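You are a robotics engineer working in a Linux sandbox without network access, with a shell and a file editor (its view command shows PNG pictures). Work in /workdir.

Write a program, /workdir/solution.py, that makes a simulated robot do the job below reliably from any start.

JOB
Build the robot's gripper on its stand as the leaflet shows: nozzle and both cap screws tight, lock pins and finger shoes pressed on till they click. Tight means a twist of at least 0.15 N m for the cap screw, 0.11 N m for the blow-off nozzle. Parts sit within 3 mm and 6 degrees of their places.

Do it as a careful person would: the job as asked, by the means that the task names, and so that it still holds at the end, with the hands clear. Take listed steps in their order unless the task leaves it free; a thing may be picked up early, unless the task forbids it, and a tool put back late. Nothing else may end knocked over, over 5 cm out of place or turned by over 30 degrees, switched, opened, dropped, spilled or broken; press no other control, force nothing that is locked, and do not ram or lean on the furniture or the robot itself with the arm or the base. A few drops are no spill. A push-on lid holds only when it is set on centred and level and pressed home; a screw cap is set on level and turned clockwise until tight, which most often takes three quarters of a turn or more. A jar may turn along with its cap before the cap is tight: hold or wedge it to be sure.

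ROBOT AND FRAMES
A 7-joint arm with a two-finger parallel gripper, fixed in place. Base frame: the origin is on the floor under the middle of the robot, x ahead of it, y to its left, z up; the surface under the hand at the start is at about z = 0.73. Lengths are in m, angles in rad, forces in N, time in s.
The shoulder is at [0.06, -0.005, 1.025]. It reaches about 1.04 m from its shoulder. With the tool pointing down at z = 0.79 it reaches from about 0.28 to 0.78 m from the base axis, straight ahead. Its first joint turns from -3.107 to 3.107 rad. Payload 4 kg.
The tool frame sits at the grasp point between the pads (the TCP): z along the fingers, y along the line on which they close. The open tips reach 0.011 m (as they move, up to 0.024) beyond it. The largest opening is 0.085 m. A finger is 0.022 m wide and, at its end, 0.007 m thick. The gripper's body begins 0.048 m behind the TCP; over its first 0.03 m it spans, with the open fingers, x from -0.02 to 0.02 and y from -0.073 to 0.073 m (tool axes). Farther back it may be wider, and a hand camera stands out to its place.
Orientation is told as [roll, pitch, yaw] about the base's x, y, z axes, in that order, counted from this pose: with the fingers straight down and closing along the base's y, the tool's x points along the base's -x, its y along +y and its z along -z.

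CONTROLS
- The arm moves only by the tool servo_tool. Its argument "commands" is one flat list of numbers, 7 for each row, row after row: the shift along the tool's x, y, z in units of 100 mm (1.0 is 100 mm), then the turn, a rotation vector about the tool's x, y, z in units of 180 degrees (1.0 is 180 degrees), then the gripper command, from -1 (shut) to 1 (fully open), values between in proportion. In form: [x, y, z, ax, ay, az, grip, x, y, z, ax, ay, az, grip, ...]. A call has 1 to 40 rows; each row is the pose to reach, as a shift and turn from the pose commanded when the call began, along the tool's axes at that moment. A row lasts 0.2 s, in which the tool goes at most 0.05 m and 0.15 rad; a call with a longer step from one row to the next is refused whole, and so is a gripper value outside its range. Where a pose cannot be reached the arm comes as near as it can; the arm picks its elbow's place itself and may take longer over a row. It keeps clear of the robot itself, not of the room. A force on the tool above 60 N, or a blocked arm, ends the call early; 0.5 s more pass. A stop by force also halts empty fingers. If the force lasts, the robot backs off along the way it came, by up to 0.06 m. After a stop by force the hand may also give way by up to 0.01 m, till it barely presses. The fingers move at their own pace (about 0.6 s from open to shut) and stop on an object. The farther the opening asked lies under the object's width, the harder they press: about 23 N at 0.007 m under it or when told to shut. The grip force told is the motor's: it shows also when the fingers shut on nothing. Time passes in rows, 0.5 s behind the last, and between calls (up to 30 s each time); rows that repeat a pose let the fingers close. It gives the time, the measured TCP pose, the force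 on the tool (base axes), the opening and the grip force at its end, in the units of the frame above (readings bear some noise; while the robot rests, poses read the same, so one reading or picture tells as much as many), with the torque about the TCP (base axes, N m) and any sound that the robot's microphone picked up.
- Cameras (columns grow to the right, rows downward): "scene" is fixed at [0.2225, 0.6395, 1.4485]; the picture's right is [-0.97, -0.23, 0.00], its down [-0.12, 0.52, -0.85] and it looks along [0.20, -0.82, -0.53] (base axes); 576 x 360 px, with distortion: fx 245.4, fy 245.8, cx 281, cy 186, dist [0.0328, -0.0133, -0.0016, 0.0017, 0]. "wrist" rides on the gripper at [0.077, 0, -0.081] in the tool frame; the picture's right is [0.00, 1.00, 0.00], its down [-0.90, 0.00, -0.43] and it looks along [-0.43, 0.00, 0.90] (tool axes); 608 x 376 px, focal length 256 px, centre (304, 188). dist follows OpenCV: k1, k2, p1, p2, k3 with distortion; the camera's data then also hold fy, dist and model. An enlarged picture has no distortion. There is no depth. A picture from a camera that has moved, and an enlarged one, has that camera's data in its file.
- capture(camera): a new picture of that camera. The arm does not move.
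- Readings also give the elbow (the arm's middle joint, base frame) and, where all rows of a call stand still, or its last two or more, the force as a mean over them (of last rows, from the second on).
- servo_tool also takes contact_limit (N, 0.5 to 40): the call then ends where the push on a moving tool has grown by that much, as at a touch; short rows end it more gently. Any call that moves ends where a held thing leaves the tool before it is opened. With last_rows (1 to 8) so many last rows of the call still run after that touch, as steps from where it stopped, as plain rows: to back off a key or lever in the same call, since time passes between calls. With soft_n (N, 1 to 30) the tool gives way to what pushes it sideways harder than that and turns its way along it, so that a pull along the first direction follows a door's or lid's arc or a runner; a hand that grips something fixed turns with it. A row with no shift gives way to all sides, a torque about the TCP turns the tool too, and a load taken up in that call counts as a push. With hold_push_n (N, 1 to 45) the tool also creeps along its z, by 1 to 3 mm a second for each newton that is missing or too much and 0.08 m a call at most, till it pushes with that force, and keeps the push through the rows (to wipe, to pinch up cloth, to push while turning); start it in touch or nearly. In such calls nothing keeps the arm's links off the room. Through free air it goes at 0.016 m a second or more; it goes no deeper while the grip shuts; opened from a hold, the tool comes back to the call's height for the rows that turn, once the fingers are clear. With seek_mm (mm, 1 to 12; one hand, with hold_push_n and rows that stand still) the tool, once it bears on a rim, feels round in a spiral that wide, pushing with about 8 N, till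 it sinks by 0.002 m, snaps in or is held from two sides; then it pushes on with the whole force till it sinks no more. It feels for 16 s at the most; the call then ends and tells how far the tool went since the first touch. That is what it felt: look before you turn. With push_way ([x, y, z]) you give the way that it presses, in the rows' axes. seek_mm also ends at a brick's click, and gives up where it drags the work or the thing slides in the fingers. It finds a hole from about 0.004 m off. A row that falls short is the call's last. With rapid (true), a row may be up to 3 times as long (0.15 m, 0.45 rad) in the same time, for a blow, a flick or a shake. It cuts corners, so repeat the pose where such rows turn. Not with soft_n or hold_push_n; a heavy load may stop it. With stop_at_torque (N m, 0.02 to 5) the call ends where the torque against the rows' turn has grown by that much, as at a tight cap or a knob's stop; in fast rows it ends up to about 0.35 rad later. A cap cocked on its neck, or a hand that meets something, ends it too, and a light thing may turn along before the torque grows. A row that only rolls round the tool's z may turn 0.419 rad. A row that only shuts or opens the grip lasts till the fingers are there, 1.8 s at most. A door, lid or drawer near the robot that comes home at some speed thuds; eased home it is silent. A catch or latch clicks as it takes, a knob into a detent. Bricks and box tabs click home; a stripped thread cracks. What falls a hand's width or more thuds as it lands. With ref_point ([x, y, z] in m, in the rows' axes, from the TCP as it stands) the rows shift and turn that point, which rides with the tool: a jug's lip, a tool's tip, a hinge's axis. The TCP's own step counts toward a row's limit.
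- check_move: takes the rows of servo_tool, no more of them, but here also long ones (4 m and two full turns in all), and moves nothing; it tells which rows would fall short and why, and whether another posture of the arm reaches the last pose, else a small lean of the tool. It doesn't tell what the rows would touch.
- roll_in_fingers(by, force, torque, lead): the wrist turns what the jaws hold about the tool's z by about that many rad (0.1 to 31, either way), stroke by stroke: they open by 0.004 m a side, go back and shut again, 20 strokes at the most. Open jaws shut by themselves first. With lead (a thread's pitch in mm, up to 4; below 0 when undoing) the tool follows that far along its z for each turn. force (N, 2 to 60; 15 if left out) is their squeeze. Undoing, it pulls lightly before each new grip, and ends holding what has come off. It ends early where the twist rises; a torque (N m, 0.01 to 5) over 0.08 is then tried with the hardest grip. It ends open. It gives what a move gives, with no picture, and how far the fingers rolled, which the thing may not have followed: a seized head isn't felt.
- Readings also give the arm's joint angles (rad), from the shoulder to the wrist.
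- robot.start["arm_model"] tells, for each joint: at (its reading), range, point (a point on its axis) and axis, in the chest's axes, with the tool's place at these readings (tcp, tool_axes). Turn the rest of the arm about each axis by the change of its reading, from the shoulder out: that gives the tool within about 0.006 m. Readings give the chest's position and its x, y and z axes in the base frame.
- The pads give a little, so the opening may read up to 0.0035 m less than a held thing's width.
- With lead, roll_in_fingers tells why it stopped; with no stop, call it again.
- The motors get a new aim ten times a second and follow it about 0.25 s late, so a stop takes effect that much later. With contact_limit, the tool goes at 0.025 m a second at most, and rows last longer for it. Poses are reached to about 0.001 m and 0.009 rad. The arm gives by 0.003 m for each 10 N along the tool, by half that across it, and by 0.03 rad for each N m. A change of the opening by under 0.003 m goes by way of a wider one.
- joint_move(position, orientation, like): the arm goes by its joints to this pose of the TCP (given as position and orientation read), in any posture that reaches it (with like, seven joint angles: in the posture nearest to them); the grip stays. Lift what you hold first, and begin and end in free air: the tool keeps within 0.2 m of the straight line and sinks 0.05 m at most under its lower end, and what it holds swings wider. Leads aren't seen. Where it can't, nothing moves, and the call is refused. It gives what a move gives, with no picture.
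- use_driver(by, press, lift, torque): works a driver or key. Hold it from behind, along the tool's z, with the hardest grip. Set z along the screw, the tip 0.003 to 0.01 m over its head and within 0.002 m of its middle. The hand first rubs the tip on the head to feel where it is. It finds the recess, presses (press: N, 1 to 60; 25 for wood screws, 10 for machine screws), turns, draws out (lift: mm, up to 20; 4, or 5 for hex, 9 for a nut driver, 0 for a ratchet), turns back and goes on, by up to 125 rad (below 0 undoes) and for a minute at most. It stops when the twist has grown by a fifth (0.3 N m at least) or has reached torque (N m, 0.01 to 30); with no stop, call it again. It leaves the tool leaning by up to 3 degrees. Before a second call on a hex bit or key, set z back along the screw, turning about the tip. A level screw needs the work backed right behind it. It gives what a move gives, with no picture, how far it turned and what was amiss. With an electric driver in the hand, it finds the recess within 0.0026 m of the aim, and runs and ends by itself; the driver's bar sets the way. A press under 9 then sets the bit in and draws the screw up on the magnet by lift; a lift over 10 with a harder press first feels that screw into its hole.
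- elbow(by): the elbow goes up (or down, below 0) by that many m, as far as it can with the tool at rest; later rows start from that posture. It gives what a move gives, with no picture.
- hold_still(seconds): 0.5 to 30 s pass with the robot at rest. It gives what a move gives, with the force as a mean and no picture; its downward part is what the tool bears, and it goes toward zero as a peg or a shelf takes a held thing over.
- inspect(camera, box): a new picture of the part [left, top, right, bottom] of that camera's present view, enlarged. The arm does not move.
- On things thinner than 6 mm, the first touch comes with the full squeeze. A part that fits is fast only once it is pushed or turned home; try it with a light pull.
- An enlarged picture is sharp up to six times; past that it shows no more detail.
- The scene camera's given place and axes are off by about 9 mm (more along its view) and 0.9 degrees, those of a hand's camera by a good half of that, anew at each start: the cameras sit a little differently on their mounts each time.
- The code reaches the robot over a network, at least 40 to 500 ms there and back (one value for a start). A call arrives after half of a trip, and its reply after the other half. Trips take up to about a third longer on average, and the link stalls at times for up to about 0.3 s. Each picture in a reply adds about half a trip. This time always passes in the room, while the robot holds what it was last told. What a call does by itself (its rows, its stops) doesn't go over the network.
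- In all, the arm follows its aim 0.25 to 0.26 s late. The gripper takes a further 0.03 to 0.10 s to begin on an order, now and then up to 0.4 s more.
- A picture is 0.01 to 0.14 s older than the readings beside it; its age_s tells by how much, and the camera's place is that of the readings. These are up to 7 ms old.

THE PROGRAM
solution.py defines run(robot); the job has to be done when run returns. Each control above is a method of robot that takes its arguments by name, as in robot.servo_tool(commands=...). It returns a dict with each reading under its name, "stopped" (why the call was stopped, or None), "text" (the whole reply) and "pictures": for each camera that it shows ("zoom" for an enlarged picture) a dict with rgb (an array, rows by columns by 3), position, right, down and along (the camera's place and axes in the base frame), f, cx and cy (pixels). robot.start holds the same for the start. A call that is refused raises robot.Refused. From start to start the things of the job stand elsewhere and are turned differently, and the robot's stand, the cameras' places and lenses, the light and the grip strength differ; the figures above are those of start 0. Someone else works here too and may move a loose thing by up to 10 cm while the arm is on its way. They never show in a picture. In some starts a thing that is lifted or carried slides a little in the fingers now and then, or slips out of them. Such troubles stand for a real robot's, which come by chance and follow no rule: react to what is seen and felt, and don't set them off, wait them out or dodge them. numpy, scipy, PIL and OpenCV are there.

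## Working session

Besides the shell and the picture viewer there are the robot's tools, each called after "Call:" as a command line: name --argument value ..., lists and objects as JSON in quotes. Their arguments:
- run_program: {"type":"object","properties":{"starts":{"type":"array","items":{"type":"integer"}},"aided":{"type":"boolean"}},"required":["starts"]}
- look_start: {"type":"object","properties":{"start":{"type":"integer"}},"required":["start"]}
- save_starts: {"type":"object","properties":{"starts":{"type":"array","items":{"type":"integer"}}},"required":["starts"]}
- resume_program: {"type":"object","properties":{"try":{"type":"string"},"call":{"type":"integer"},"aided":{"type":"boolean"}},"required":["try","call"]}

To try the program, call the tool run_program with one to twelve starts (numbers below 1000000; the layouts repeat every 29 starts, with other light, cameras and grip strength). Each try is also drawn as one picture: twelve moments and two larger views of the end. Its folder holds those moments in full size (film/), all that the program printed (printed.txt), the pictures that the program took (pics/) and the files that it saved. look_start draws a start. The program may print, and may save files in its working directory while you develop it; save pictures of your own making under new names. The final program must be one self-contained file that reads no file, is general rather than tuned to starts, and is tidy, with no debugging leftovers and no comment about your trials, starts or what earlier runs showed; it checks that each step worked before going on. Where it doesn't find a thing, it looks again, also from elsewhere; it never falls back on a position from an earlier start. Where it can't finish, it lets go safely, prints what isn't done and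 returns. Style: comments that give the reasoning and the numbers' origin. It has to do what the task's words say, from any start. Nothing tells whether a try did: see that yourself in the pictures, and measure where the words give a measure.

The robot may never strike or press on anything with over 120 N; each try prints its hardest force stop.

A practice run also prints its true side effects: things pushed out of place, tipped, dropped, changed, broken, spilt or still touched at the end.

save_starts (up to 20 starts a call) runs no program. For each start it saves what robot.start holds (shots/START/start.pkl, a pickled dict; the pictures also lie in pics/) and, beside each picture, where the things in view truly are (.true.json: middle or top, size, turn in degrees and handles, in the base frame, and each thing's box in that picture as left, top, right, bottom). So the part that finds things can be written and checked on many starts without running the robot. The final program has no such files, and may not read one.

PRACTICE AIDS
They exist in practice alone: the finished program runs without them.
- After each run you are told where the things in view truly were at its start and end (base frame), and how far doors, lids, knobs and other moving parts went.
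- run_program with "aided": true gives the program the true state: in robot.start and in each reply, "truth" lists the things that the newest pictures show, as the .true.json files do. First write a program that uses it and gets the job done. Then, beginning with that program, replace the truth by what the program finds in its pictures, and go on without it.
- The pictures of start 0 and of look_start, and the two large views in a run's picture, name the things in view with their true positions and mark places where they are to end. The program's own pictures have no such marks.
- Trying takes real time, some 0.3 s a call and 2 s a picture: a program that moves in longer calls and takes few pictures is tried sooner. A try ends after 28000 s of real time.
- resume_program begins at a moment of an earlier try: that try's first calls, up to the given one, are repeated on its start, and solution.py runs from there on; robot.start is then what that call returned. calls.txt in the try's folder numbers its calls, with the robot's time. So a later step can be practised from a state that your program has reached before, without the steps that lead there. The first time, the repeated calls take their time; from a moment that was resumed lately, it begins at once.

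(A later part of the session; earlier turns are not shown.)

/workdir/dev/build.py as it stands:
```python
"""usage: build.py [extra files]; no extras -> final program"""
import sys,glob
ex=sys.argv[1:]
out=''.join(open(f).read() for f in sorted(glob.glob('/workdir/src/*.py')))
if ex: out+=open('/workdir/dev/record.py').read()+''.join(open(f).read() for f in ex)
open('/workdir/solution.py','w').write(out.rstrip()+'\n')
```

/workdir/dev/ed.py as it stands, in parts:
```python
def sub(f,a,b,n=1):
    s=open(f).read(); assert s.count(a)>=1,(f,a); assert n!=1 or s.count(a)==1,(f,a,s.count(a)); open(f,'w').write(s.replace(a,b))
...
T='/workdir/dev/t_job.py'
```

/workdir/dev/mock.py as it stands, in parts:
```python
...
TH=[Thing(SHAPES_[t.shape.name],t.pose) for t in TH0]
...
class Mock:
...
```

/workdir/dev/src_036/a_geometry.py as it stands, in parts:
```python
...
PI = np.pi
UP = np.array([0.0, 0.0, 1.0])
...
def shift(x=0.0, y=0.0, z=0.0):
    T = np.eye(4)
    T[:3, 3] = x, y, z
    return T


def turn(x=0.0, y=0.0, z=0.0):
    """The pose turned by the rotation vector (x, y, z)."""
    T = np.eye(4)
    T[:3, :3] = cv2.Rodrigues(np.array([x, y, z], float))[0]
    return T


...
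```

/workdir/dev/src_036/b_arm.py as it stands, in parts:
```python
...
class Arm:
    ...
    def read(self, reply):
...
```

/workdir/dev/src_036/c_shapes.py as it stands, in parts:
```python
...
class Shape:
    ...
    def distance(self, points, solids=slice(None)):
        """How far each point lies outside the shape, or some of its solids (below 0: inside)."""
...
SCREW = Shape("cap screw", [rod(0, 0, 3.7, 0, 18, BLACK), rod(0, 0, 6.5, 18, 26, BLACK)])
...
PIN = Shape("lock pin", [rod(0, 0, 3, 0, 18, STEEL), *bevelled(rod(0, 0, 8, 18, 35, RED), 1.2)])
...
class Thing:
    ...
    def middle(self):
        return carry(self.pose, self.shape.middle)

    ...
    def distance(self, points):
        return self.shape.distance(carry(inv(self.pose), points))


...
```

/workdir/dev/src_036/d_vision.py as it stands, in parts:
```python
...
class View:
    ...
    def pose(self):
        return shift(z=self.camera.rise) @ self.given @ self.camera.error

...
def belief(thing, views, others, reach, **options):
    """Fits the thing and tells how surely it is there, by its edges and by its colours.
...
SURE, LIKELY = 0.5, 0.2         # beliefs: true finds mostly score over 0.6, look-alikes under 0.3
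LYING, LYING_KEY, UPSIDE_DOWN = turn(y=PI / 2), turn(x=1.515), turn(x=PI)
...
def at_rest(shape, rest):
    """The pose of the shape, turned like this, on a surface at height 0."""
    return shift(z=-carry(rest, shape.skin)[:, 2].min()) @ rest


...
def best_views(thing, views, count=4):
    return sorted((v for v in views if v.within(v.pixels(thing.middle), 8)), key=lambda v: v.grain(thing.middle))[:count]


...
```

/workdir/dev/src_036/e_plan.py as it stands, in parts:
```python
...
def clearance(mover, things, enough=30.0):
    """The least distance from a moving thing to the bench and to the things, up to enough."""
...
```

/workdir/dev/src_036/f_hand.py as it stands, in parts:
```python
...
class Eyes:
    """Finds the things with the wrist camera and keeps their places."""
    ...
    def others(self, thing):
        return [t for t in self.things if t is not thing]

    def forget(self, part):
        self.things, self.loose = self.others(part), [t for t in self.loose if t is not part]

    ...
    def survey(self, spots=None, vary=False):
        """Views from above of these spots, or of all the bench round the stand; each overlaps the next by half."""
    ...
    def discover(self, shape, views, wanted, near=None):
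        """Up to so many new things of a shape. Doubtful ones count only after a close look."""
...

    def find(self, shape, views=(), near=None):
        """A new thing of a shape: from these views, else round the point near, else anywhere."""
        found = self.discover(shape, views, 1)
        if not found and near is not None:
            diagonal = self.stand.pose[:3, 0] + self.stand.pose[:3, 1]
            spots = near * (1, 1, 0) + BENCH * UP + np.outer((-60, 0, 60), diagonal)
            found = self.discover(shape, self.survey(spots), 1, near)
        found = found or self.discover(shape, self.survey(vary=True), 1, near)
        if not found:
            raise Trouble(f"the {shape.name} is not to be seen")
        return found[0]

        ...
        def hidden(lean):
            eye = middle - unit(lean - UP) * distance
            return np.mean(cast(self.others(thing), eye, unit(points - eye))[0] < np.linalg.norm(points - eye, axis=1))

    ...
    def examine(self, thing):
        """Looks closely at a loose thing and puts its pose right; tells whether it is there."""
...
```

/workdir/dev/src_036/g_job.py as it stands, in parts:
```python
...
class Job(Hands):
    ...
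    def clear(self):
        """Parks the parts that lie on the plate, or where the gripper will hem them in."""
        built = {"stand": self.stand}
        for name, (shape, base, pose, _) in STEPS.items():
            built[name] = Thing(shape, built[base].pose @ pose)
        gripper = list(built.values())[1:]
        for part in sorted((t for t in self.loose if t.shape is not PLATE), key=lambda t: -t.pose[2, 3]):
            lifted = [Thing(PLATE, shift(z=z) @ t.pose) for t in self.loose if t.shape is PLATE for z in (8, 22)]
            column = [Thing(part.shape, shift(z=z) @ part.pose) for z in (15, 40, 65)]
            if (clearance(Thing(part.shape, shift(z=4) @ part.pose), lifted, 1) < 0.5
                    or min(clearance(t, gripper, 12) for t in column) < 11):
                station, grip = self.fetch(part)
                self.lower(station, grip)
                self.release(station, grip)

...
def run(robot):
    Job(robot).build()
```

```bash
cd /workdir; cat src/e_plan.py
```

```text
# ---------------------------------------------------------------- planning

HOVER = 45.0        # the empty hand comes to a grip straight along its fingers from this far
LEANS = np.radians([0] + [s * a for a in (8, 15, 22, 30, 38, 45, 52, 58, 65, 72, 90, 118, 135, 152) for s in (1, -1)])
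# Per part: the middle of the faces to grip, how far the tips go past it, how far the pads may
# sit to one side, and the part's width along its y and, if it can be gripped so, along its x.
HOLDS = {PLATE: ((15.5, 0, 8.5), 5.5, 28, [54]), BODY: ((0, 0, 33), 5.5, 14, [44]),
         FINGER: ((-13, 0, 34), 8, 7, [24, 12]), SHOE: ((0, 0, 11), 6, 7, [24, 16]),
         KEY: ((0, 0, 114), 18, 7, [18, 72]), DOWEL: ((0, 0, 21), 7, 7, [10]), SCREW: ((0, 0, 22), 7, 7, [13]),
         NOZZLE: ((0, 0, 54), 9, 7, [20]), SENSOR: ((0, 0, 34), 7, 7, [14]), PIN: ((0, 0, 28), 5, 7, [16])}


def clearance(mover, things, enough=30.0):
    """The least distance from a moving thing to the bench and to the things, up to enough."""
    least = min(enough, carry(mover.pose, mover.shape.corners)[:, 2].min() - BENCH)
    rough = mover.distance(np.reshape([t.middle for t in things], (-1, 3))) - [t.shape.radius for t in things]
    for index in np.argsort(rough):
        thing = things[index]
        for a, b, points in ((mover, thing, thing.shape.skin), (thing, mover, mover.shape.corners)):
            if rough[index] < least and least > 0:
                least = a.shape.nearest(carry(inv(a.pose) @ b.pose, points), least)
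    return least


class Grips:
    """Ways to hold a shape round a centre: the tool's poses in the shape's frame, the widths and the costs."""

    def __init__(self, centre, poses, width, cost):
        self.centre, self.poses, self.width, self.cost = (np.array(x) for x in (centre, poses, width, cost))
        self.straight, self.steep = self.poses[:, 2, 2] < -0.999, self.poses[:, 2, 2] < -0.85       # up to 30 degrees
        self.centred = self.straight & (abs(self.poses[:, :2, 3] - self.centre[:2]).max(1) < 0.1)
        self.corners = np.array([carry(pose, hand_shape(width, width + 6).corners)
                                 for pose, width in zip(self.poses, self.width)], np.float32)


@functools.lru_cache(None)
def usual_grips(shape):
    centre, depth, play, widths = HOLDS[shape]
    shallowest = -2 if shape in (KEY, SHOE, FINGER) else 2      # light parts with flat faces need little of the pads
    ways = [(0, widths[0])] if shape.spins else [(k * PI / 2 + half, width) for k, width in enumerate(widths)
                                                 for half in (0, PI)]
    return Grips(centre, *zip(*[
        (shift(*centre) @ turn(z=yaw) @ turn(y=lean + PI) @ shift(aside * play, 0, depth + deeper - tip_reach(width)),
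         width, 0.3 * (lean != 0) + 0.5 * abs(aside) + 0.2 * abs(deeper) + 0.2 * (width != widths[0]))
        for yaw, width in ways for lean in LEANS for aside in (0, 0.55, -0.55, 1, -1)
        for deeper in (0, -1.5, -3, -5, -8, -11, -14, -17, 3) if depth + deeper >= shallowest]))


def room_to_grip(tool, width, opening, things):
    """The least room, up to 4 mm, that the hand has as it comes to a grip and shuts."""
    room = 4.0
    for back in (0, 14, 30, HOVER):
        if room > 0:
            room = clearance(Thing(hand_shape(width, opening), tool @ shift(z=-back)), things, room)
    return room


class Station:
    """A pose at which a part can rest, with the cost of each way to hold it there.

    depth is how far the part slides in to get there. The costs leave out the things round about
    till confirm has looked at them.
    """

    def __init__(self, shape, pose, depth, things, allowed=True, spins=None, grips=None):
        self.shape, self.pose, self.depth, self.things = shape, pose, depth, things
        self.grips = grips or usual_grips(shape)
        spins = spins or (24 if shape.spins else 2 if shape is SHOE else 1)         # turns that change nothing
        self.poses = np.array([pose @ turn(z=2 * PI * k / spins) for k in range(spins)])
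        self.way = pose[:3, 2] if pose[2, 2] > 0.6 else UP                          # the way out
        tools = self.poses[:, None] @ self.grips.poses
        lowest = np.array([(self.grips.corners @ P[2, :3].astype(np.float32)).min(1) + P[2, 3] for P in self.poses])
        tilt, roll = np.arccos(np.clip(-tools[..., 2, 2], -1, 1)), abs(tools[..., 2, 1])
        coming, leaving = tools @ shift(z=-HOVER), shift(*self.way * (depth + 20)) @ tools
        self.cost = (strain(tools) + strain(coming) + strain(leaving)) / 3 + tilt ** 2 + 4 * roll
        if shape is KEY and pose[2, 2] > 0.9 and not grips:                         # the handle must not hide the tip
            allowed = allowed & (abs(self.grips.poses @ Camera.MOUNT[:, 3])[:, 1] > 25)
        self.cost[(lowest < BENCH + 0.5) | (tilt > 1.3) | (roll > 0.3) | np.logical_not(allowed)] = np.inf
        self.openings, self.unsettled = {}, np.ones(self.cost.shape, bool)

    def choice(self, grip):
        """The part's and the tool's pose, and the opening to come and go with."""
        spin = self.cost[:, grip].argmin()
        return self.poses[spin], self.poses[spin] @ self.grips.poses[grip], self.openings.get((spin, grip))

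    def confirm(self, grip):
        """Settles the cost of a grip among the things; tells whether it was settled before."""
        width, settled = self.grips.width[grip], True
        while np.isfinite(self.cost[:, grip].min()) and self.choice(grip)[2] is None:
            settled, spin, (pose, tool, _) = False, self.cost[:, grip].argmin(), self.choice(grip)
            prices = [(np.inf, width)]
            proven = len(self.grips.cost) == 1
            if proven or clearance(Thing(hand_shape(width + 1, width + 12), tool), [Thing(self.shape, pose)]) > 0.2:
                # Wide open fingers forgive a poor aim, narrow ones fit into tight places.
                for opening, price in ((width + 12, 0.0), (width + 6, 0.4)):
                    if min(prices)[0] > 0.4:
                        room = room_to_grip(tool, width, opening, self.things)
                        prices.append((price + 0.3 * (4 - room) if room >= 0.5 else np.inf, opening))
            price, self.openings[spin, grip] = min(prices)
            self.cost[spin, grip] += price
            self.unsettled[spin, grip] = False
            if len(self.openings) > 2500:           # so many blocked grips leave little hope for the others
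                self.cost[self.unsettled] = np.inf
        return settled

    def suits(self, grip):
        self.confirm(grip)
        return bool(np.isfinite(self.cost[:, grip].min()))


def route(stations, goals=1):
    """The cheapest chain of (station, grip, next station) from the first station to one of the last goals, or None."""
    while goals:
        best = np.array([station.cost.min(0) for station in stations], np.float32)
        pairs = best[:, None] + (best + stations[0].grips.cost.astype(np.float32))
        length, before = dijkstra(pairs.min(2) + 4.0, indices=0, return_predecessors=True)     # 4 for each new grip
        hops, b = [], len(stations) - goals + length[-goals:].argmin()
        if not np.isfinite(length[b]):
            break
        while b:
            hops.insert(0, (stations[before[b]], pairs[before[b], b].argmin(), stations[b]))
            b = before[b]
        if all([station.confirm(grip) for a, grip, b in hops for station in (a, b)]):
            return hops
    return None


def best_grip(station):
    """The cheapest grip at a station."""
    hops = route([station, station])
    if not hops:
        raise Trouble(f"the fingers do not get to the {station.shape.name}")
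    return hops[0][1]


def free_spots(shape, stand, things):
    """The two roomiest and handiest places on the bench before the stand."""
    spots = carry(stand.pose, np.mgrid[-300:381:40, -230:-100:40, 0:1].reshape(3, -1).T)
    radius = np.hypot(*(shape.high.max(0) - shape.middle)[:2])
    room = np.min([t.distance(spots + 10 * UP) for t in things], axis=0) - radius
    price = np.maximum(90 - room, 0) + abs(np.linalg.norm((spots - SHOULDER)[:, :2], axis=1) - 500) / 4
    spots = [spots[k] for k in np.argsort(price) if room[k] > 15]
    return spots[:1] + [spot for spot in spots if np.linalg.norm(spot - spots[0]) > 150][:1]


def on_the_bench(shape, rest, spots, things, **options):
    """Stations at these spots for a shape that rests like this, turned all ways."""
    rest = at_rest(shape, rest @ shift(*-shape.middle))
    return [Station(shape, shift(*spot) @ turn(z=yaw) @ rest, 0, things, **options)
            for spot in spots for yaw in np.arange(0, 2 * PI, PI / 4)]


def parking(shape, site, things, **options):
    """Stations at which to set a part down for a while: the key's holder, the tray's holes, else the bench."""
    if shape.name not in TRAY_HOLES or shape is DOWEL:          # a dowel mirrors the tray, and is hard to see there
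        return on_the_bench(shape, np.eye(4), free_spots(shape, site.stand, things), things, **options)
    holes, _, depth = TRAY_HOLES[shape.name]
    tops = [top for top in (site.tray.pose @ shift(x, y, 28) for x, y in holes)
            if clearance(Thing(shape, top), [t for t in things if t is not site.tray]) > 3]
    if shape is not KEY:                # a part that is 6 mm in its hole slides down the rest by itself
        return [Station(shape, top @ shift(z=-6), 6, things, **options) for top in tops]
    stations = []
    for pose, depth, price in [(site.key_home, KEY_DEPTH, 0), *((top @ shift(z=-depth), depth, 5) for top in tops[:1])]:
        for k in range(8):
            stations.append(Station(KEY, pose @ turn(z=k * PI / 4), depth, things, **options))
            stations[-1].cost += price + (k > 0)        # it should end as it stood at first
    return stations


def resting(part, things):
    """The station at which a part rests now; its depth is how far the part must rise to come free."""
    way = part.pose[:3, 2] if part.pose[2, 2] > 0.6 else UP
    depth = next((d for d in range(0, 46, 3)
                  if clearance(Thing(part.shape, shift(*way * (d + 2)) @ part.pose), things, 1) >= 1), 45)
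    return Station(part.shape, part.pose, depth, things)


def plan(start, goal, site):
    """The hops from start to goal, by way of parking places if need be. With no goal, any of these will do."""
    hops = route([start, goal]) if goal else None
    if not hops:
        upright = parking(start.shape, site, start.things)
        goals = [goal] if goal else upright
        hops = route([start, *upright * bool(goal), *goals], len(goals))
    if not hops:
        spots = free_spots(start.shape, site.stand, start.things)[:1]
        rests = [LYING_KEY, inv(LYING_KEY)] if start.shape is KEY else SIGNS[start.shape][3]
        lying = [station for rest in rests if abs(rest[2, 2]) < 0.3
                 for station in on_the_bench(start.shape, rest, spots, start.things)]
        hops = route([start, *lying, *upright * bool(goal), *goals], len(goals))
    return hops


def cheapest(judge, centre, spread, random):
    """Draws numbers at random and varies the best; gives the cheapest result that has some margin, or None.

    judge(numbers, a cost to beat) gives the cost and the result, whose first item is its margin in mm.
    """
    results, spread = [], np.array(spread)
    draws = centre + spread * random.uniform(-1, 1, (2000, len(spread)))
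    for cost, numbers in sorted(((judge(n, 20)[0], n) for n in draws), key=lambda draw: draw[0])[:8]:
        for share in np.geomspace(0.2, 0.01, 160):
            trial = numbers + share * spread * random.normal(size=len(spread)) * (random.random(len(spread)) < 0.5)
            cost, numbers = min((cost, numbers), (judge(trial, cost)[0], trial), key=lambda draw: draw[0])
        results.append(judge(numbers, np.inf))
    results = sorted((result for result in results if result[1] and result[1][0] > 0.3), key=lambda result: result[0])
    return results[0][1][1:] if results else None


def pinch(part, things, random):
    """For a part that no usual grip gets at: a station with any grip that lifts it, or None.

    The grip may use a pad's corner alone, or come askew, for the shutting fingers turn a loose part square.
    """
    shape = part.shape
    skin = shape.surface(max(0.7, shape.radius / 40))

    def under_pads(tips, border):
        local = carry(inv(tips), skin)
        inside = np.minimum(11 - abs(local[:, 0]), -local[:, 2])
        return local[inside > -border], inside[inside > -border]

    def judge(numbers, to_beat):
        yaw, lean, roll, x, z, play = numbers
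        tips = inv(part.pose) @ shift(*part.middle) @ turn(z=yaw) @ turn(y=PI + lean) @ turn(x=roll) @ shift(x, 0, z)
        across = tips[:3, 1]
        normal = unit(across * ((1, 1, 0) if shape.spins else abs(across) == abs(across).max()))
        askew, points = angle_between(across, normal), under_pads(tips, 1)[0]
        by_its_ends = shape.spins and abs(across[2]) > 0.7          # a rod is apt to spring out of such a grip
        if askew > 0.65 or abs(roll) > 0.3 or by_its_ends or not len(points):
            return np.inf, None
        low, high = points.min(0), points.max(0)
        centre, opening = carry(tips, (low + high) / 2), round(high[1] - low[1] + 2 * play)
        tips = tips @ shift(y=(low[1] + high[1]) / 2)
        square = pivot(centre, unit(np.cross(across, normal)) * askew) @ tips
        points, inside = under_pads(square, 0)
        if not len(points) or max(opening, np.ptp(points[:, 1])) > WIDEST:
            return np.inf, None
        y = points[:, 1]
        width, ends = round(np.ptp(y)), (y > y.max() - 0.1, y < y.min() + 0.1)
        grip = square @ shift(0, (y.max() + y.min()) / 2, -tip_reach(width))
        tool = part.pose @ tips @ shift(z=-tip_reach(width))
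        # Each margin guards against an aim that is off by a millimetre or so.
        margins = [min(inside[end].max() for end in ends) - 2.5, play - 1]
        lever = np.linalg.norm((carry(part.pose, centre) - part.middle)[:2])
        cost = (strain(np.array([tool, tool @ shift(z=-HOVER), shift(z=HOVER) @ tool])).mean() + 0.3 * lean ** 2
                + 2 * askew + lever / 40 + 3 * np.exp(-np.array(margins)).sum())
        if cost >= to_beat or clearance(Thing(hand_shape(opening, opening), tool), [part]) < 1:
            return np.inf, None
        margins.append(room_to_grip(tool, width, opening, things))
        return cost + 3 * np.exp(-margins[-1]), (min(margins), tool, grip, centre, width, opening)

    spread = PI, 1.2, 0.3, 11 + shape.radius / 3, shape.radius / 2 + 6, 2.5
    found = cheapest(judge, (0, 0, 0, 0, 0, 3.5), spread, random)
    if not found:
        return None
    tool, grip, centre, width, opening = found
    station = Station(shape, tool @ inv(grip), resting(part, things).depth, things, spins=1,
                      grips=Grips(centre, [grip], [width], [0.0]))
    station.cost[:], station.openings, station.way = 0.0, {(0, 0): opening}, UP
    return station


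def rescue(part, things, goal, site):
    """The hop that takes a part from a tight or far place to a free one, resting as it does now; or None."""
    start, spots = pinch(part, things, site.random), free_spots(part.shape, site.stand, things)
    for pose in (part.pose, start.pose) if start else ():
        ends = on_the_bench(part.shape, shift(*-pose[:3, 3]) @ pose, spots, things, spins=1, grips=start.grips)
        ends = sorted((end for end in ends if end.suits(0)), key=lambda end: end.cost.min())
        if ends:
            handy = (end for end in ends if plan(Station(part.shape, end.pose, 0, things), goal, site))
            return [(start, 0, next(handy, ends[0]))]
    return None


def sweep(part, things, random):
    """A level stroke of one finger that pushes a part towards free space: the tool's two poses and the opening, or None.

    A rod that stands on its head is pushed at its top, which lays it down.
    """
    height = part.skin()[:, 2].max() - 7 if part.on_its_head else part.skin()[:, 2].min() + 4

    def judge(numbers, to_beat):
        course, side, lean, aside, length, opening = numbers
        way, opening = turn(z=course)[:3, 0], int(np.clip(opening, 0, WIDEST))
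        point = np.r_[(part.middle + aside * np.cross(UP, way))[:2], height + 11 * abs(np.sin(lean))]
        # The finger goes edge first, in which way it is thinnest.
        finger = shift(*point) @ turn(z=course + PI * (side > 0)) @ turn(y=PI + lean)
        tool = finger @ shift(0, -opening / 2 - 4, -tip_reach(opening))
        poses = [shift(*way * s) @ tool for s in np.linspace(-part.shape.radius - 14, length, 6)]
        # What the part lies on does not hem it in, so its room is measured a little above it.
        above_end = part.middle + way * (length + 11 + part.shape.radius) + 20 * UP
        hemmed = 25 - min(t.distance([above_end])[0] for t in things)
        cost = strain(np.array(poses)).mean() + lean ** 2 + (aside / 4) ** 2 + max(hemmed, 0) / 5 + abs(length) / 100
        if cost >= to_beat or length < -5:
            return np.inf, None
        hand = hand_shape(opening, opening)
        rooms = np.array([clearance(Thing(hand, T), things, 4) for T in poses[1:]]
                         + [room_to_grip(poses[0], opening, opening, [part, *things])])
        return cost + np.logaddexp(0, 1 - rooms).sum(), (rooms.min(), poses[0], poses[-1], opening)

    return cheapest(judge, (0, 0, 0, 0, 15, 45), (PI, 1, 0.15, 5, 20, 40), random)


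def path(A, B, roll, opening, held, things):
    """Poses that take the tool from A to B clear of the things, or None. held has its pose in the tool's frame."""
    movers = [Thing(hand_shape(round(opening), round(opening)), np.eye(4)), *([held] if held else [])]

    def room(T, enough):
        return min(clearance(Thing(m.shape, T @ m.pose), things, enough) for m in movers)

    def raised(T, height):
        lowest = min(carry(T @ m.pose, m.shape.corners)[:, 2].min() for m in movers)
        outward = unit((T[:3, 3] - SHOULDER) * (1, 1, 0))
        lift = UP * max(BENCH + height - lowest, 0)
        tries = (shift(*lift + outward * k * s) @ T for k in range(0, 200, 15) for s in (-1, 1))
        return next((U for U in tries if np.isfinite(joints_for(U, np.inf)).all()), T)

    best, chosen = -np.inf, None
    ends = [(T, min(room(T, 20), 20)) for T in (A, B)]
    # A part that has not been seen yet is 85 mm tall at the most, so only short ways stay lower.
    for height in (0, 95, 140, 190, 240, 300)[gap(A, B)[0] > 70:]:
        up, over = raised(A, height), raised(B, height)
        over = over if np.isfinite(strain(over)) else B
        poses = (straight(A, up, 35) + [up]) * (gap(A, up)[0] > 1) + swing(up, over, roll)
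        poses += swing(over, B) if gap(over, B)[0] > 1 else []
        worst = np.inf
        for T in [T for P, Q in zip([A] + poses, poses) for T in straight(P, Q, 18)]:
            # The arm cuts corners, so 20 mm are wanted, less only near ends that have less.
            wanted = min(20, *(have + 0.15 * gap(end, T)[0] - 2 for end, have in ends))
            worst = min(worst, room(T, wanted + 1) - wanted, room(T, 1.0) * 100)
            if worst < best:
                break
        if worst > best:
            best, chosen = worst, poses
        if best >= 0:
            break
    return chosen if best > -10 else None


def view_poses(point, distance, lean, up):
    """Tool poses from which the camera sees the point above the fingers, the nearest to the wish first.

    lean is how far the line of sight goes sideways for each mm down; up is the way that the picture's top points.
    """
    outward = unit((point - SHOULDER) * (1, 1, 0))
    changes = itertools.product(np.arange(-0.5, 1.2, 0.1), np.arange(-0.9, 0.91, 0.3), (1, 0.85, 0.7, 1.3))
    for tilt, roll, share in sorted(changes, key=lambda c: abs(c[0]) + 0.5 * abs(c[1]) + 1.5 * abs(1 - c[2])):
        along = unit(np.tan(tilt) * outward + lean - UP)
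        camera = frame(np.cross(along, up), along, point - along * max(distance * share, min(distance, 200)))
        T = camera @ turn(z=roll) @ turn(x=-0.15) @ inv(Camera.MOUNT)
        if strain(T) < 0.6:
            yield T
```

View /workdir/pics/s1.png

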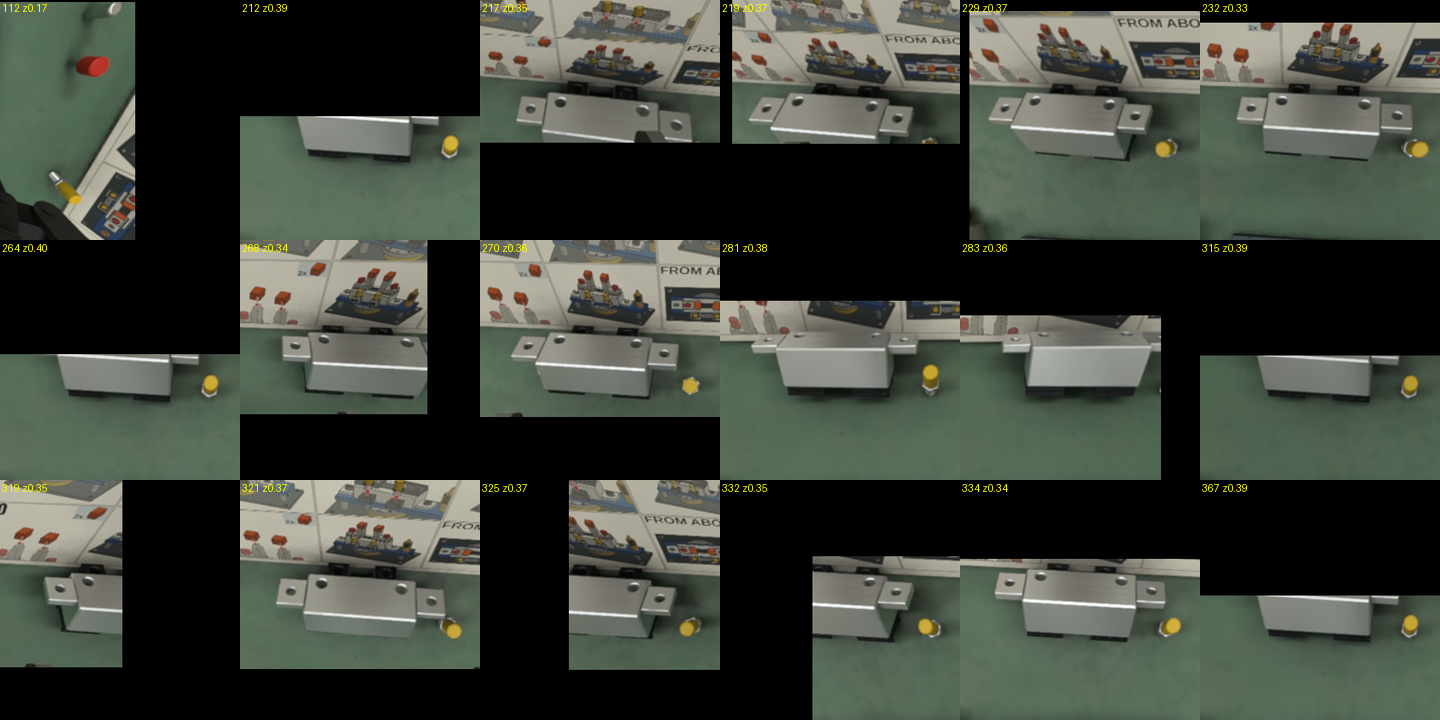

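View /workdir/pics/s2.png

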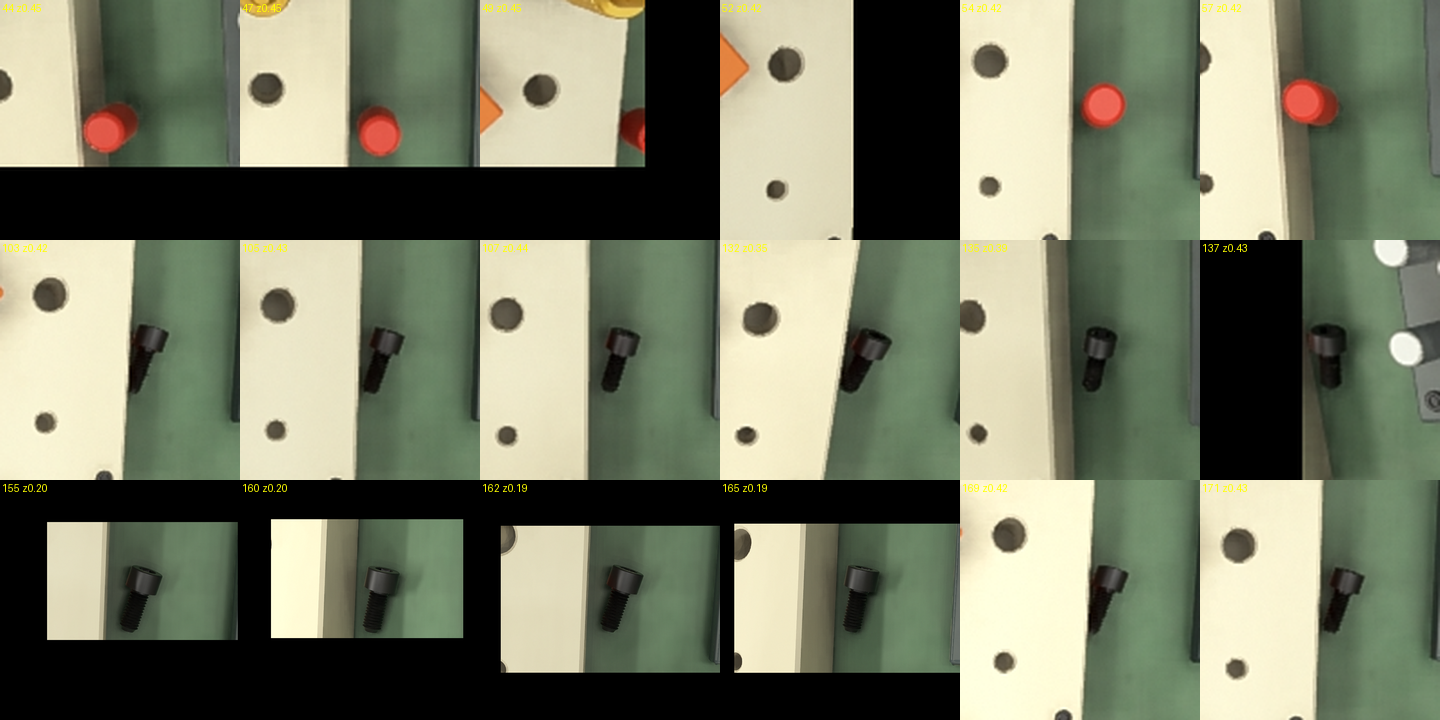

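```bash
cd /workdir; nproc; uptime; sed -n 270,300p src/d_vision.py; sed -n 185,215p runs/036_start337/calls.txt; ls dev; cat dev/mock.py | head -80
```

```text
2
 18:34:46 up  6:04,  0 users,  load average: 0.00, 0.07, 0.23
    """How much better the views are understood with the thing than without: 1 is as much as can be."""
    gain = area = 0.0
    for view in views:
        _, score, pixels = Patch(view, thing.middle, thing.shape, others).match(thing.pose)
        gain, area = gain + score, area + pixels
    return gain / max(area, 20)


def belief(thing, views, others, reach, **options):
    """Fits the thing and tells how surely it is there, by its edges and by its colours.

    Steel, even black steel, may shine in the colour of what is under it. So the edges count for more where the
    robot has put the part itself, and where nearly all of them are found in two close views.
    """
    edges = fit(thing, views, others, reach, **options)
    views = [v for v in views if v.shows(thing)]
    close = sum(v.grain(thing.middle) < 0.3 for v in views) > 1
    least = max(0.7 * thing.placed, close * (edges - 0.6) / 0.4)
    return edges * float(np.clip(explains(thing, views, others) / 0.4, least, 1))


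def blobs(view, material, things, smallest, largest):
    """Rays to the middles of the stains of a material that the things do not account for."""
    rgb = cv2.resize(view.rgb, None, fx=0.5, fy=0.5, interpolation=cv2.INTER_AREA)
    colours = view.colour_of(rgb)
    wrong = misfit(colours, material)
    rows, columns = np.nonzero(wrong < 0.5)
    expected = cast([view.hand, *things], view.pose[:3, 3], view.rays(2 * np.c_[columns, rows] + 0.5))[1]
    better = misfit(colours[rows, columns], np.minimum(expected, GREEN)) - wrong[rows, columns] > 0.35
    mask = np.zeros(wrong.shape, np.uint8)
    mask[rows, columns] = better & (expected != HAND) & (expected != PAPER)
185 353.7 s inspect
186 356.2 s servo_tool
187 356.5 s inspect
188 359.0 s servo_tool
189 359.2 s inspect
190 361.7 s servo_tool
191 361.9 s inspect
192 364.6 s servo_tool
193 364.9 s inspect
194 367.6 s servo_tool
195 367.8 s inspect
196 370.5 s servo_tool
197 370.7 s inspect
198 373.2 s servo_tool
199 373.4 s inspect
200 376.1 s servo_tool
201 376.4 s inspect
202 379.0 s servo_tool
203 379.3 s inspect
204 381.9 s servo_tool
205 382.2 s inspect
206 384.7 s servo_tool
207 384.9 s inspect
208 387.4 s servo_tool
209 387.6 s inspect
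210 390.1 s servo_tool
211 390.4 s inspect
212 393.1 s servo_tool
213 393.3 s inspect
214 396.0 s servo_tool
215 396.2 s inspect
_all.py
base.py
build.py
c1.py
cal.pkl
cal0.py
col.npy
common.py
d0.npy
e1.py
e2.py
e3.py
e4.py
e5.py
e6.py
e7.py
e8.py
e9.py
ed.py
final_032.py
final_034.py
final_036.py
k0.py
k1.py
logs.py
m1.py
m2.py
m3.py
m4.py
meas.py
mock.py
mock2.py
mont.py
o.py
o2.py
off.py
p1.py
p2.py
p3.py
p4.py
p5.py
pic.py
prof.py
q1.py
q10.py
q11.py
q12.py
q13.py
q2.py
q3.py
q5.py
q6.py
q7.py
q8.py
q9.py
r1.py
r10.py
r2.py
r3.py
r4.py
r5.py
r6.py
r7.py
r8.py
r9.py
rcal.py
record.py
show.py
src_032
src_034
src_036
stats.py
t_air.py
t_job.py
t_k1.py
t_k2.py
t_q.py
t_scen.py
t_survey.py
tile.py
tr.sh
u1.py
u2.py
v1.py
v10.py
v2.py
v3.py
v3n.py
v4.py
v5.py
v6.py
v7.py
v8.py
v9.py
"""kinematic stand-in for the robot: catches Python errors and planning gaps. usage: mock.py start [opt=val]"""
import sys,os,time,json,numpy as np,cv2
sys.path.insert(0,'/workdir/dev')
import p2,glob
src=''.join(open(f).read() for f in sorted(glob.glob('/workdir/src/*.py')))+open('/workdir/dev/record.py').read()+open('/workdir/dev/t_job.py').read()+"".join(open("/workdir/dev/"+a).read() for a in sys.argv[2:] if "=" not in a)
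start=int(sys.argv[1]); d=f'/tmp/mock/{start}'; os.makedirs(d,exist_ok=True); os.chdir(d); open('sol.py','w').write(src)
TH0=p2.prep(start)
exec(compile(src,d+'/sol.py','exec'),globals())
for a in (a for a in sys.argv[2:] if "=" in a): OPT[a.split('=')[0]]=eval(a.split('=')[1])
TH=[Thing(SHAPES_[t.shape.name],t.pose) for t in TH0]
for t in TH:
    if abs(t.pose[2,3]-730)<1.1: t.pose[2,3]=730
mid=(LOOKS[:,:2]+LOOKS[:,2:4])/2; g=LOOKS[:,6]+np.log(MAT_RGB+8).mean()-mid.sum(1)/3
RGB=np.vstack([np.clip(np.exp(np.c_[g+mid[:,0],g,g+mid[:,1]])-8,0,255),[[25,25,25]]]); RGB[MAT]=MAT_RGB
class Mock:
    class Refused(Exception): pass
    def __init__(s):
        s.T=shift(506,-197,1046); s.T[:3,:3]=FINGERS_DOWN; s.w=85.; s.held=None; s.t=0; s.start=s.reply(); s.start['pictures']={'wrist':s.pic(256.5,304,188,608,376)}
    def reply(s,stopped=None,text=''):
        return {'position':s.T[:3,3]/1000,'orientation':Rotation.from_matrix(s.T[:3,:3]@FINGERS_DOWN).as_euler('xyz'),'joint angles':[0]*7,'gripper_width':s.w/1000,'contact_force':[0,0,0],'wrist_torque':[0,0,0],'stopped':stopped,'text':text,'time':s.t}
    def pic(s,f,cx,cy,w,h):
        C=s.T@Camera.MOUNT; u,v=np.meshgrid(np.arange(w),np.arange(h)); r=unit(np.c_[(u.ravel()+.5-cx)/f,(v.ravel()+.5-cy)/f,np.ones(w*h)])@C[:3,:3].T
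        m=np.concatenate([cast(TH,C[:3,3],q)[1] for q in np.array_split(r,8)])
        rgb=cv2.GaussianBlur(RGB[m].reshape(h,w,3),(0,0),.7)+np.random.normal(0,1.5,(h,w,3))
        return dict(rgb=np.clip(rgb,0,255).astype(np.uint8),f=f,cx=cx,cy=cy,position=C[:3,3]/1000,right=C[:3,0],down=C[:3,1],along=C[:3,2])
    def capture(s,camera): return {'pictures':{'wrist':s.pic(256.5,304,188,608,376)},'text':''}
    def inspect(s,camera,box):
        l,t,r,b=box; assert 0<=l<r<=608 and 0<=t<b<=376,box; k=min(6,480/max(r-l,b-t)); return {'pictures':{'zoom':s.pic(256.5*k,(304-l)*k,(188-t)*k,int((r-l)*k),int((b-t)*k))},'text':''}
    def joint_move(s,position,orientation,like):
        s.T=shift(*np.array(position)*1000); s.T[:3,:3]=Rotation.from_euler('xyz',orientation).as_matrix()@FINGERS_DOWN; return s.reply()
    def use_driver(s,**k):
        t=min((t for t in TH if t.shape is SCREW),key=lambda t:np.linalg.norm(t.middle-s.held.pose[:3,3])); t.pose[2,3]=774; return s.reply('the twist has grown')
    def roll_in_fingers(s,**k): [t for t in TH if t.shape is NOZZLE][0].pose[2,3]=773; return s.reply('the twist at the wrist rose to the torque asked for')
    def hold_still(s,**k): return s.reply()
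    def servo_tool(s,commands,**o):
        rows=np.reshape(commands,(-1,7)); assert 1<=len(rows)<=40; A=s.T; worst=9; stop=None
        for r in rows:
            T=A@shift(*r[:3]*100)@turn(*r[3:6]*PI); a,b=gap(s.T,T); assert a<=50.01 and b<=.1501,(a,b); assert abs(r[6])<=1
            if s.held and s.held.shape is KEY:
                tip=(T@s.rel)[:3,3]; sc=min((t for t in TH if t.shape is SCREW),key=lambda t:np.linalg.norm(t.middle-tip)); top=carry(sc.pose,(0,0,26))
                if np.linalg.norm((tip-top)[:2])<3 and tip[2]<top[2]:
                    if 'stop_at_torque' in o:
                        dy=(heading(T@s.rel)-heading(s.T@s.rel)+PI)%(2*PI)-PI
                        if sc.pose[2,3]<=774: stop='the torque grew by the amount asked'; break
                        sc.pose[2,3]+=dy*LEAD
                    elif 'contact_limit' in o and tip[2]<top[2]-5.2: stop='touch'; break
                if 'contact_limit' in o and o['contact_limit']==2 and tip[2]<758: stop='touch'; break
            if not s.held and s.w<1 and 'contact_limit' in o and T[2,3]<s.T[2,3]:
                tip=carry(T,(0,0,tip_reach(0)))
                if min(t.distance(tip[None])[0] for t in TH)<0: stop='touch'; break
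            s.T=T; s.t+=.2; w=(r[6]+1)*42.5
            if s.held: s.held.pose=T@s.rel
            if s.held and w>s.w:
                t=s.held; s.held=None; t.pose=shift(z=3)@t.pose; p=carry(inv(TH[1].pose),t.pose[:3,3])
                if t.shape.name in TRAY_HOLES and TH[1].distance(t.pose[None,:3,3])[0]<0: t.pose[2,3]=758-TRAY_HOLES[t.shape.name][2]
            if not s.held and w<s.w:
                for t in TH[3:]:
                    q=carry(inv(T),t.skin()); q=q[(abs(q[:,0])<11)&(q[:,2]<tip_reach(20))&(q[:,2]>-20)&(abs(q[:,1])<s.w/2)]
                    if len(q) and w<np.ptp(q[:,1]): s.held,s.rel,s.w=t,inv(T)@t.pose,np.ptp(q[:,1])-1
            if not s.held: s.w=w
            worst=min(worst,clearance(Thing(hand_shape(round(s.w),round(s.w)),T),[t for t in TH if t is not s.held],2))
        if worst<-.5: log('   !! hand collides',worst)
        if np.isinf(strain(s.T)): log('   !! out of reach')
        s.t+=.6; return s.reply(stop,text='heard: snap' if o.get('hold_push_n',0)>15 else '')
run(Mock())
```

```bash
cd /workdir; cat > /tmp/e.py <<'EOF'
exec(open('/workdir/dev/ed.py').read())
sub(F,'''    def find(self, shape, views=(), near=None):
''','''    def revise(self, views):
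        """Puts right the loose parts that these views no longer show, and hands the views on.

        A falling part may knock another one away and lie in its place, where it would count as hidden.
        """
        for part in [t for t in self.loose if t in self.things and best_views(t, views)]:
            score = belief(Thing(part.shape, part.pose, part.placed), best_views(part, views), self.others(part), 4,
                           leeway=(20, 20, 4, 0.002, 0.002, 1))
            if score < LIKELY and not self.examine(part):
                self.forget(part)
                self.loose += self.discover(part.shape, views, 1)
        return views

    def find(self, shape, views=(), near=None):
''')
sub(F,"found = self.discover(shape, self.survey(spots), 1, near)","found = self.discover(shape, self.revise(self.survey(spots)), 1, near)")
sub(F,"found = found or self.discover(shape, self.survey(vary=True), 1, near)","found = found or self.discover(shape, self.revise(self.survey(vary=True)), 1, near)")
sub(G,'''            if (clearance(Thing(part.shape, shift(z=4) @ part.pose), lifted, 1) < 0.5
                    or min(clearance(t, gripper, 12) for t in column) < 11):
''','''            on_the_plate = clearance(Thing(part.shape, shift(z=4) @ part.pose), lifted, 1) < 0.5
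            if part in self.loose and (on_the_plate or min(clearance(t, gripper, 12) for t in column) < 11):
''')
s=open('/workdir/dev/mock.py').read()
s=s.replace("            if s.held: s.held.pose=T@s.rel\n","""            if s.held: s.held.pose=T@s.rel
            if s.held and s.held.shape is SCREW and T[2,3]>830 and not getattr(s,'dropped',0):
                s.dropped=1; pin=[t for t in TH if t.shape is PIN][0]; p=pin.pose[:3,3].copy(); p[2]=730
                s.held.pose=shift(*p)@at_rest(SCREW,turn(y=1.39)@shift(*-SCREW.middle)); s.held=None; s.w=0
                rest=[t for t in TH if t is not pin]
                q=max((p+70*np.array([np.cos(a),np.sin(a),0]) for a in np.arange(12)*PI/6),key=lambda q:min(t.distance([q+10*UP])[0] for t in rest))
                pin.pose=shift(*q)@at_rest(PIN,LYING@shift(*-PIN.middle)); print('DROP',p,q); stop='left'; break
""").replace("/tmp/mock/","/tmp/mockd/")
s=s.replace("run(Mock())","""_f=Eyes.forget
def f2(self,p): print('forget',p.shape.name,p.middle.round(),p in self.loose); _f(self,p)
Eyes.forget=f2
_r=Eyes.revise
def r2(self,v):
    v=_r(self,v); print('loose',[(t.shape.name,t.middle.round().tolist()) for t in self.loose if t.shape is PIN],len(self.loose)); return v
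Eyes.revise=r2
run(Mock())""")
open('/workdir/dev/mockd.py','w').write(s)
EOF
python3 /tmp/e.py; grep -n "^def fit" -A32 src/d_vision.py; python3 dev/build.py; (timeout 200 python3 dev/mockd.py 3 2>&1| tail -15 > /tmp/m3.txt &  timeout 200 python3 dev/mockd.py 24 2>&1 | tail -15 > /tmp/m24.txt; wait); cat /tmp/m3.txt /tmp/m24.txt
```

```text
180:def fit(thing, views, others, reach, leeway=(20, 20, 0.2, 0.002, 0.002, 1), calibrate=False):
181-    """Moves the thing till its edges lie on those in the views; returns the share that does.
182-
183-    reach (mm) is how far off it may be. leeway tells how freely it shifts along and turns about
184-    the base's axes; the default is that of a thing at rest on a known surface. With calibrate, the error
185-    of the camera's mount is found as well.
186-    """
187-    spread = np.r_[leeway, (6, 6, 6, 0.012, 0.012, 0.012) if calibrate else ()]
188-    moved, outlines = np.zeros(len(spread)), []
189-    for round_, reach in enumerate(np.geomspace(max(reach, 1.0), 0.8, 3 + int(2 * np.log(max(reach, 1.0))))):
190-        if round_ % 2 == 0:
191-            outlines = [o for o in (Outline(thing, v, others) for v in views if v.shows(thing)) if len(o.points) > 5]
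192-        if not outlines:
193-            return 0.0
194-        # Blur and bevels move all edges between two materials alike; each such pair gets its own unknown.
195-        pairs = np.unique(np.concatenate([o.pair for o in outlines]))
196-        rows, errors, weights, scales = [], [], [], []
197-        for o in outlines:
198-            offset, strength = o.search(reach)
199-            world, C = carry(thing.pose, o.points), o.view.pose
200-            local = carry(inv(C), world)
201-            normal = np.c_[o.normals, -(o.normals * local[:, :2]).sum(1) / local[:, 2]]
202-            normal *= o.view.f * o.grain / local[:, 2:]
203-            way = normal @ C[:3, :3].T
204-            mount = [-normal, np.cross(normal, local)] if calibrate else []
205-            rows.append(np.hstack([way, np.cross(world - thing.middle, way), *mount,
206-                                   (o.pair[:, None] == pairs) * o.outward[:, None]]))
207-            errors.append(offset)
208-            sigma = max(0.15, 0.6 * o.grain)
209-            weights.append(np.clip(strength / 0.5, 0, 1) ** 2 * min(1, 30 / len(offset)) / sigma ** 2)
210-            scales.append(np.full(len(offset), max(reach / 3, sigma)))
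211-        J, error, weight, scale = np.vstack(rows), *map(np.concatenate, (errors, weights, scales))
212-        prior = np.r_[spread, np.full(len(pairs), 0.25)] ** -2
DROP [750.  99. 730.] [750. 169. 730.]
Trouble with mounting the left screw: the cap screw has left the fingers.
loose [('lock pin', [750.0, 99.0, 748.0]), ('lock pin', [702.0, 76.0, 748.0])] 10
forget lock pin [751. 101. 747.] True
loose [('lock pin', [702.0, 76.0, 748.0]), ('lock pin', [750.0, 169.0, 738.0])] 10
683 calls, cpu 86
DROP [605.  81. 730.] [570.    20.38 730.  ]
Trouble with mounting the left screw: the cap screw has left the fingers.
forget lock pin [609.  83. 747.] True
loose [('lock pin', [561.0, 376.0, 748.0])] 9
loose [] 2
775 calls, cpu 98
```

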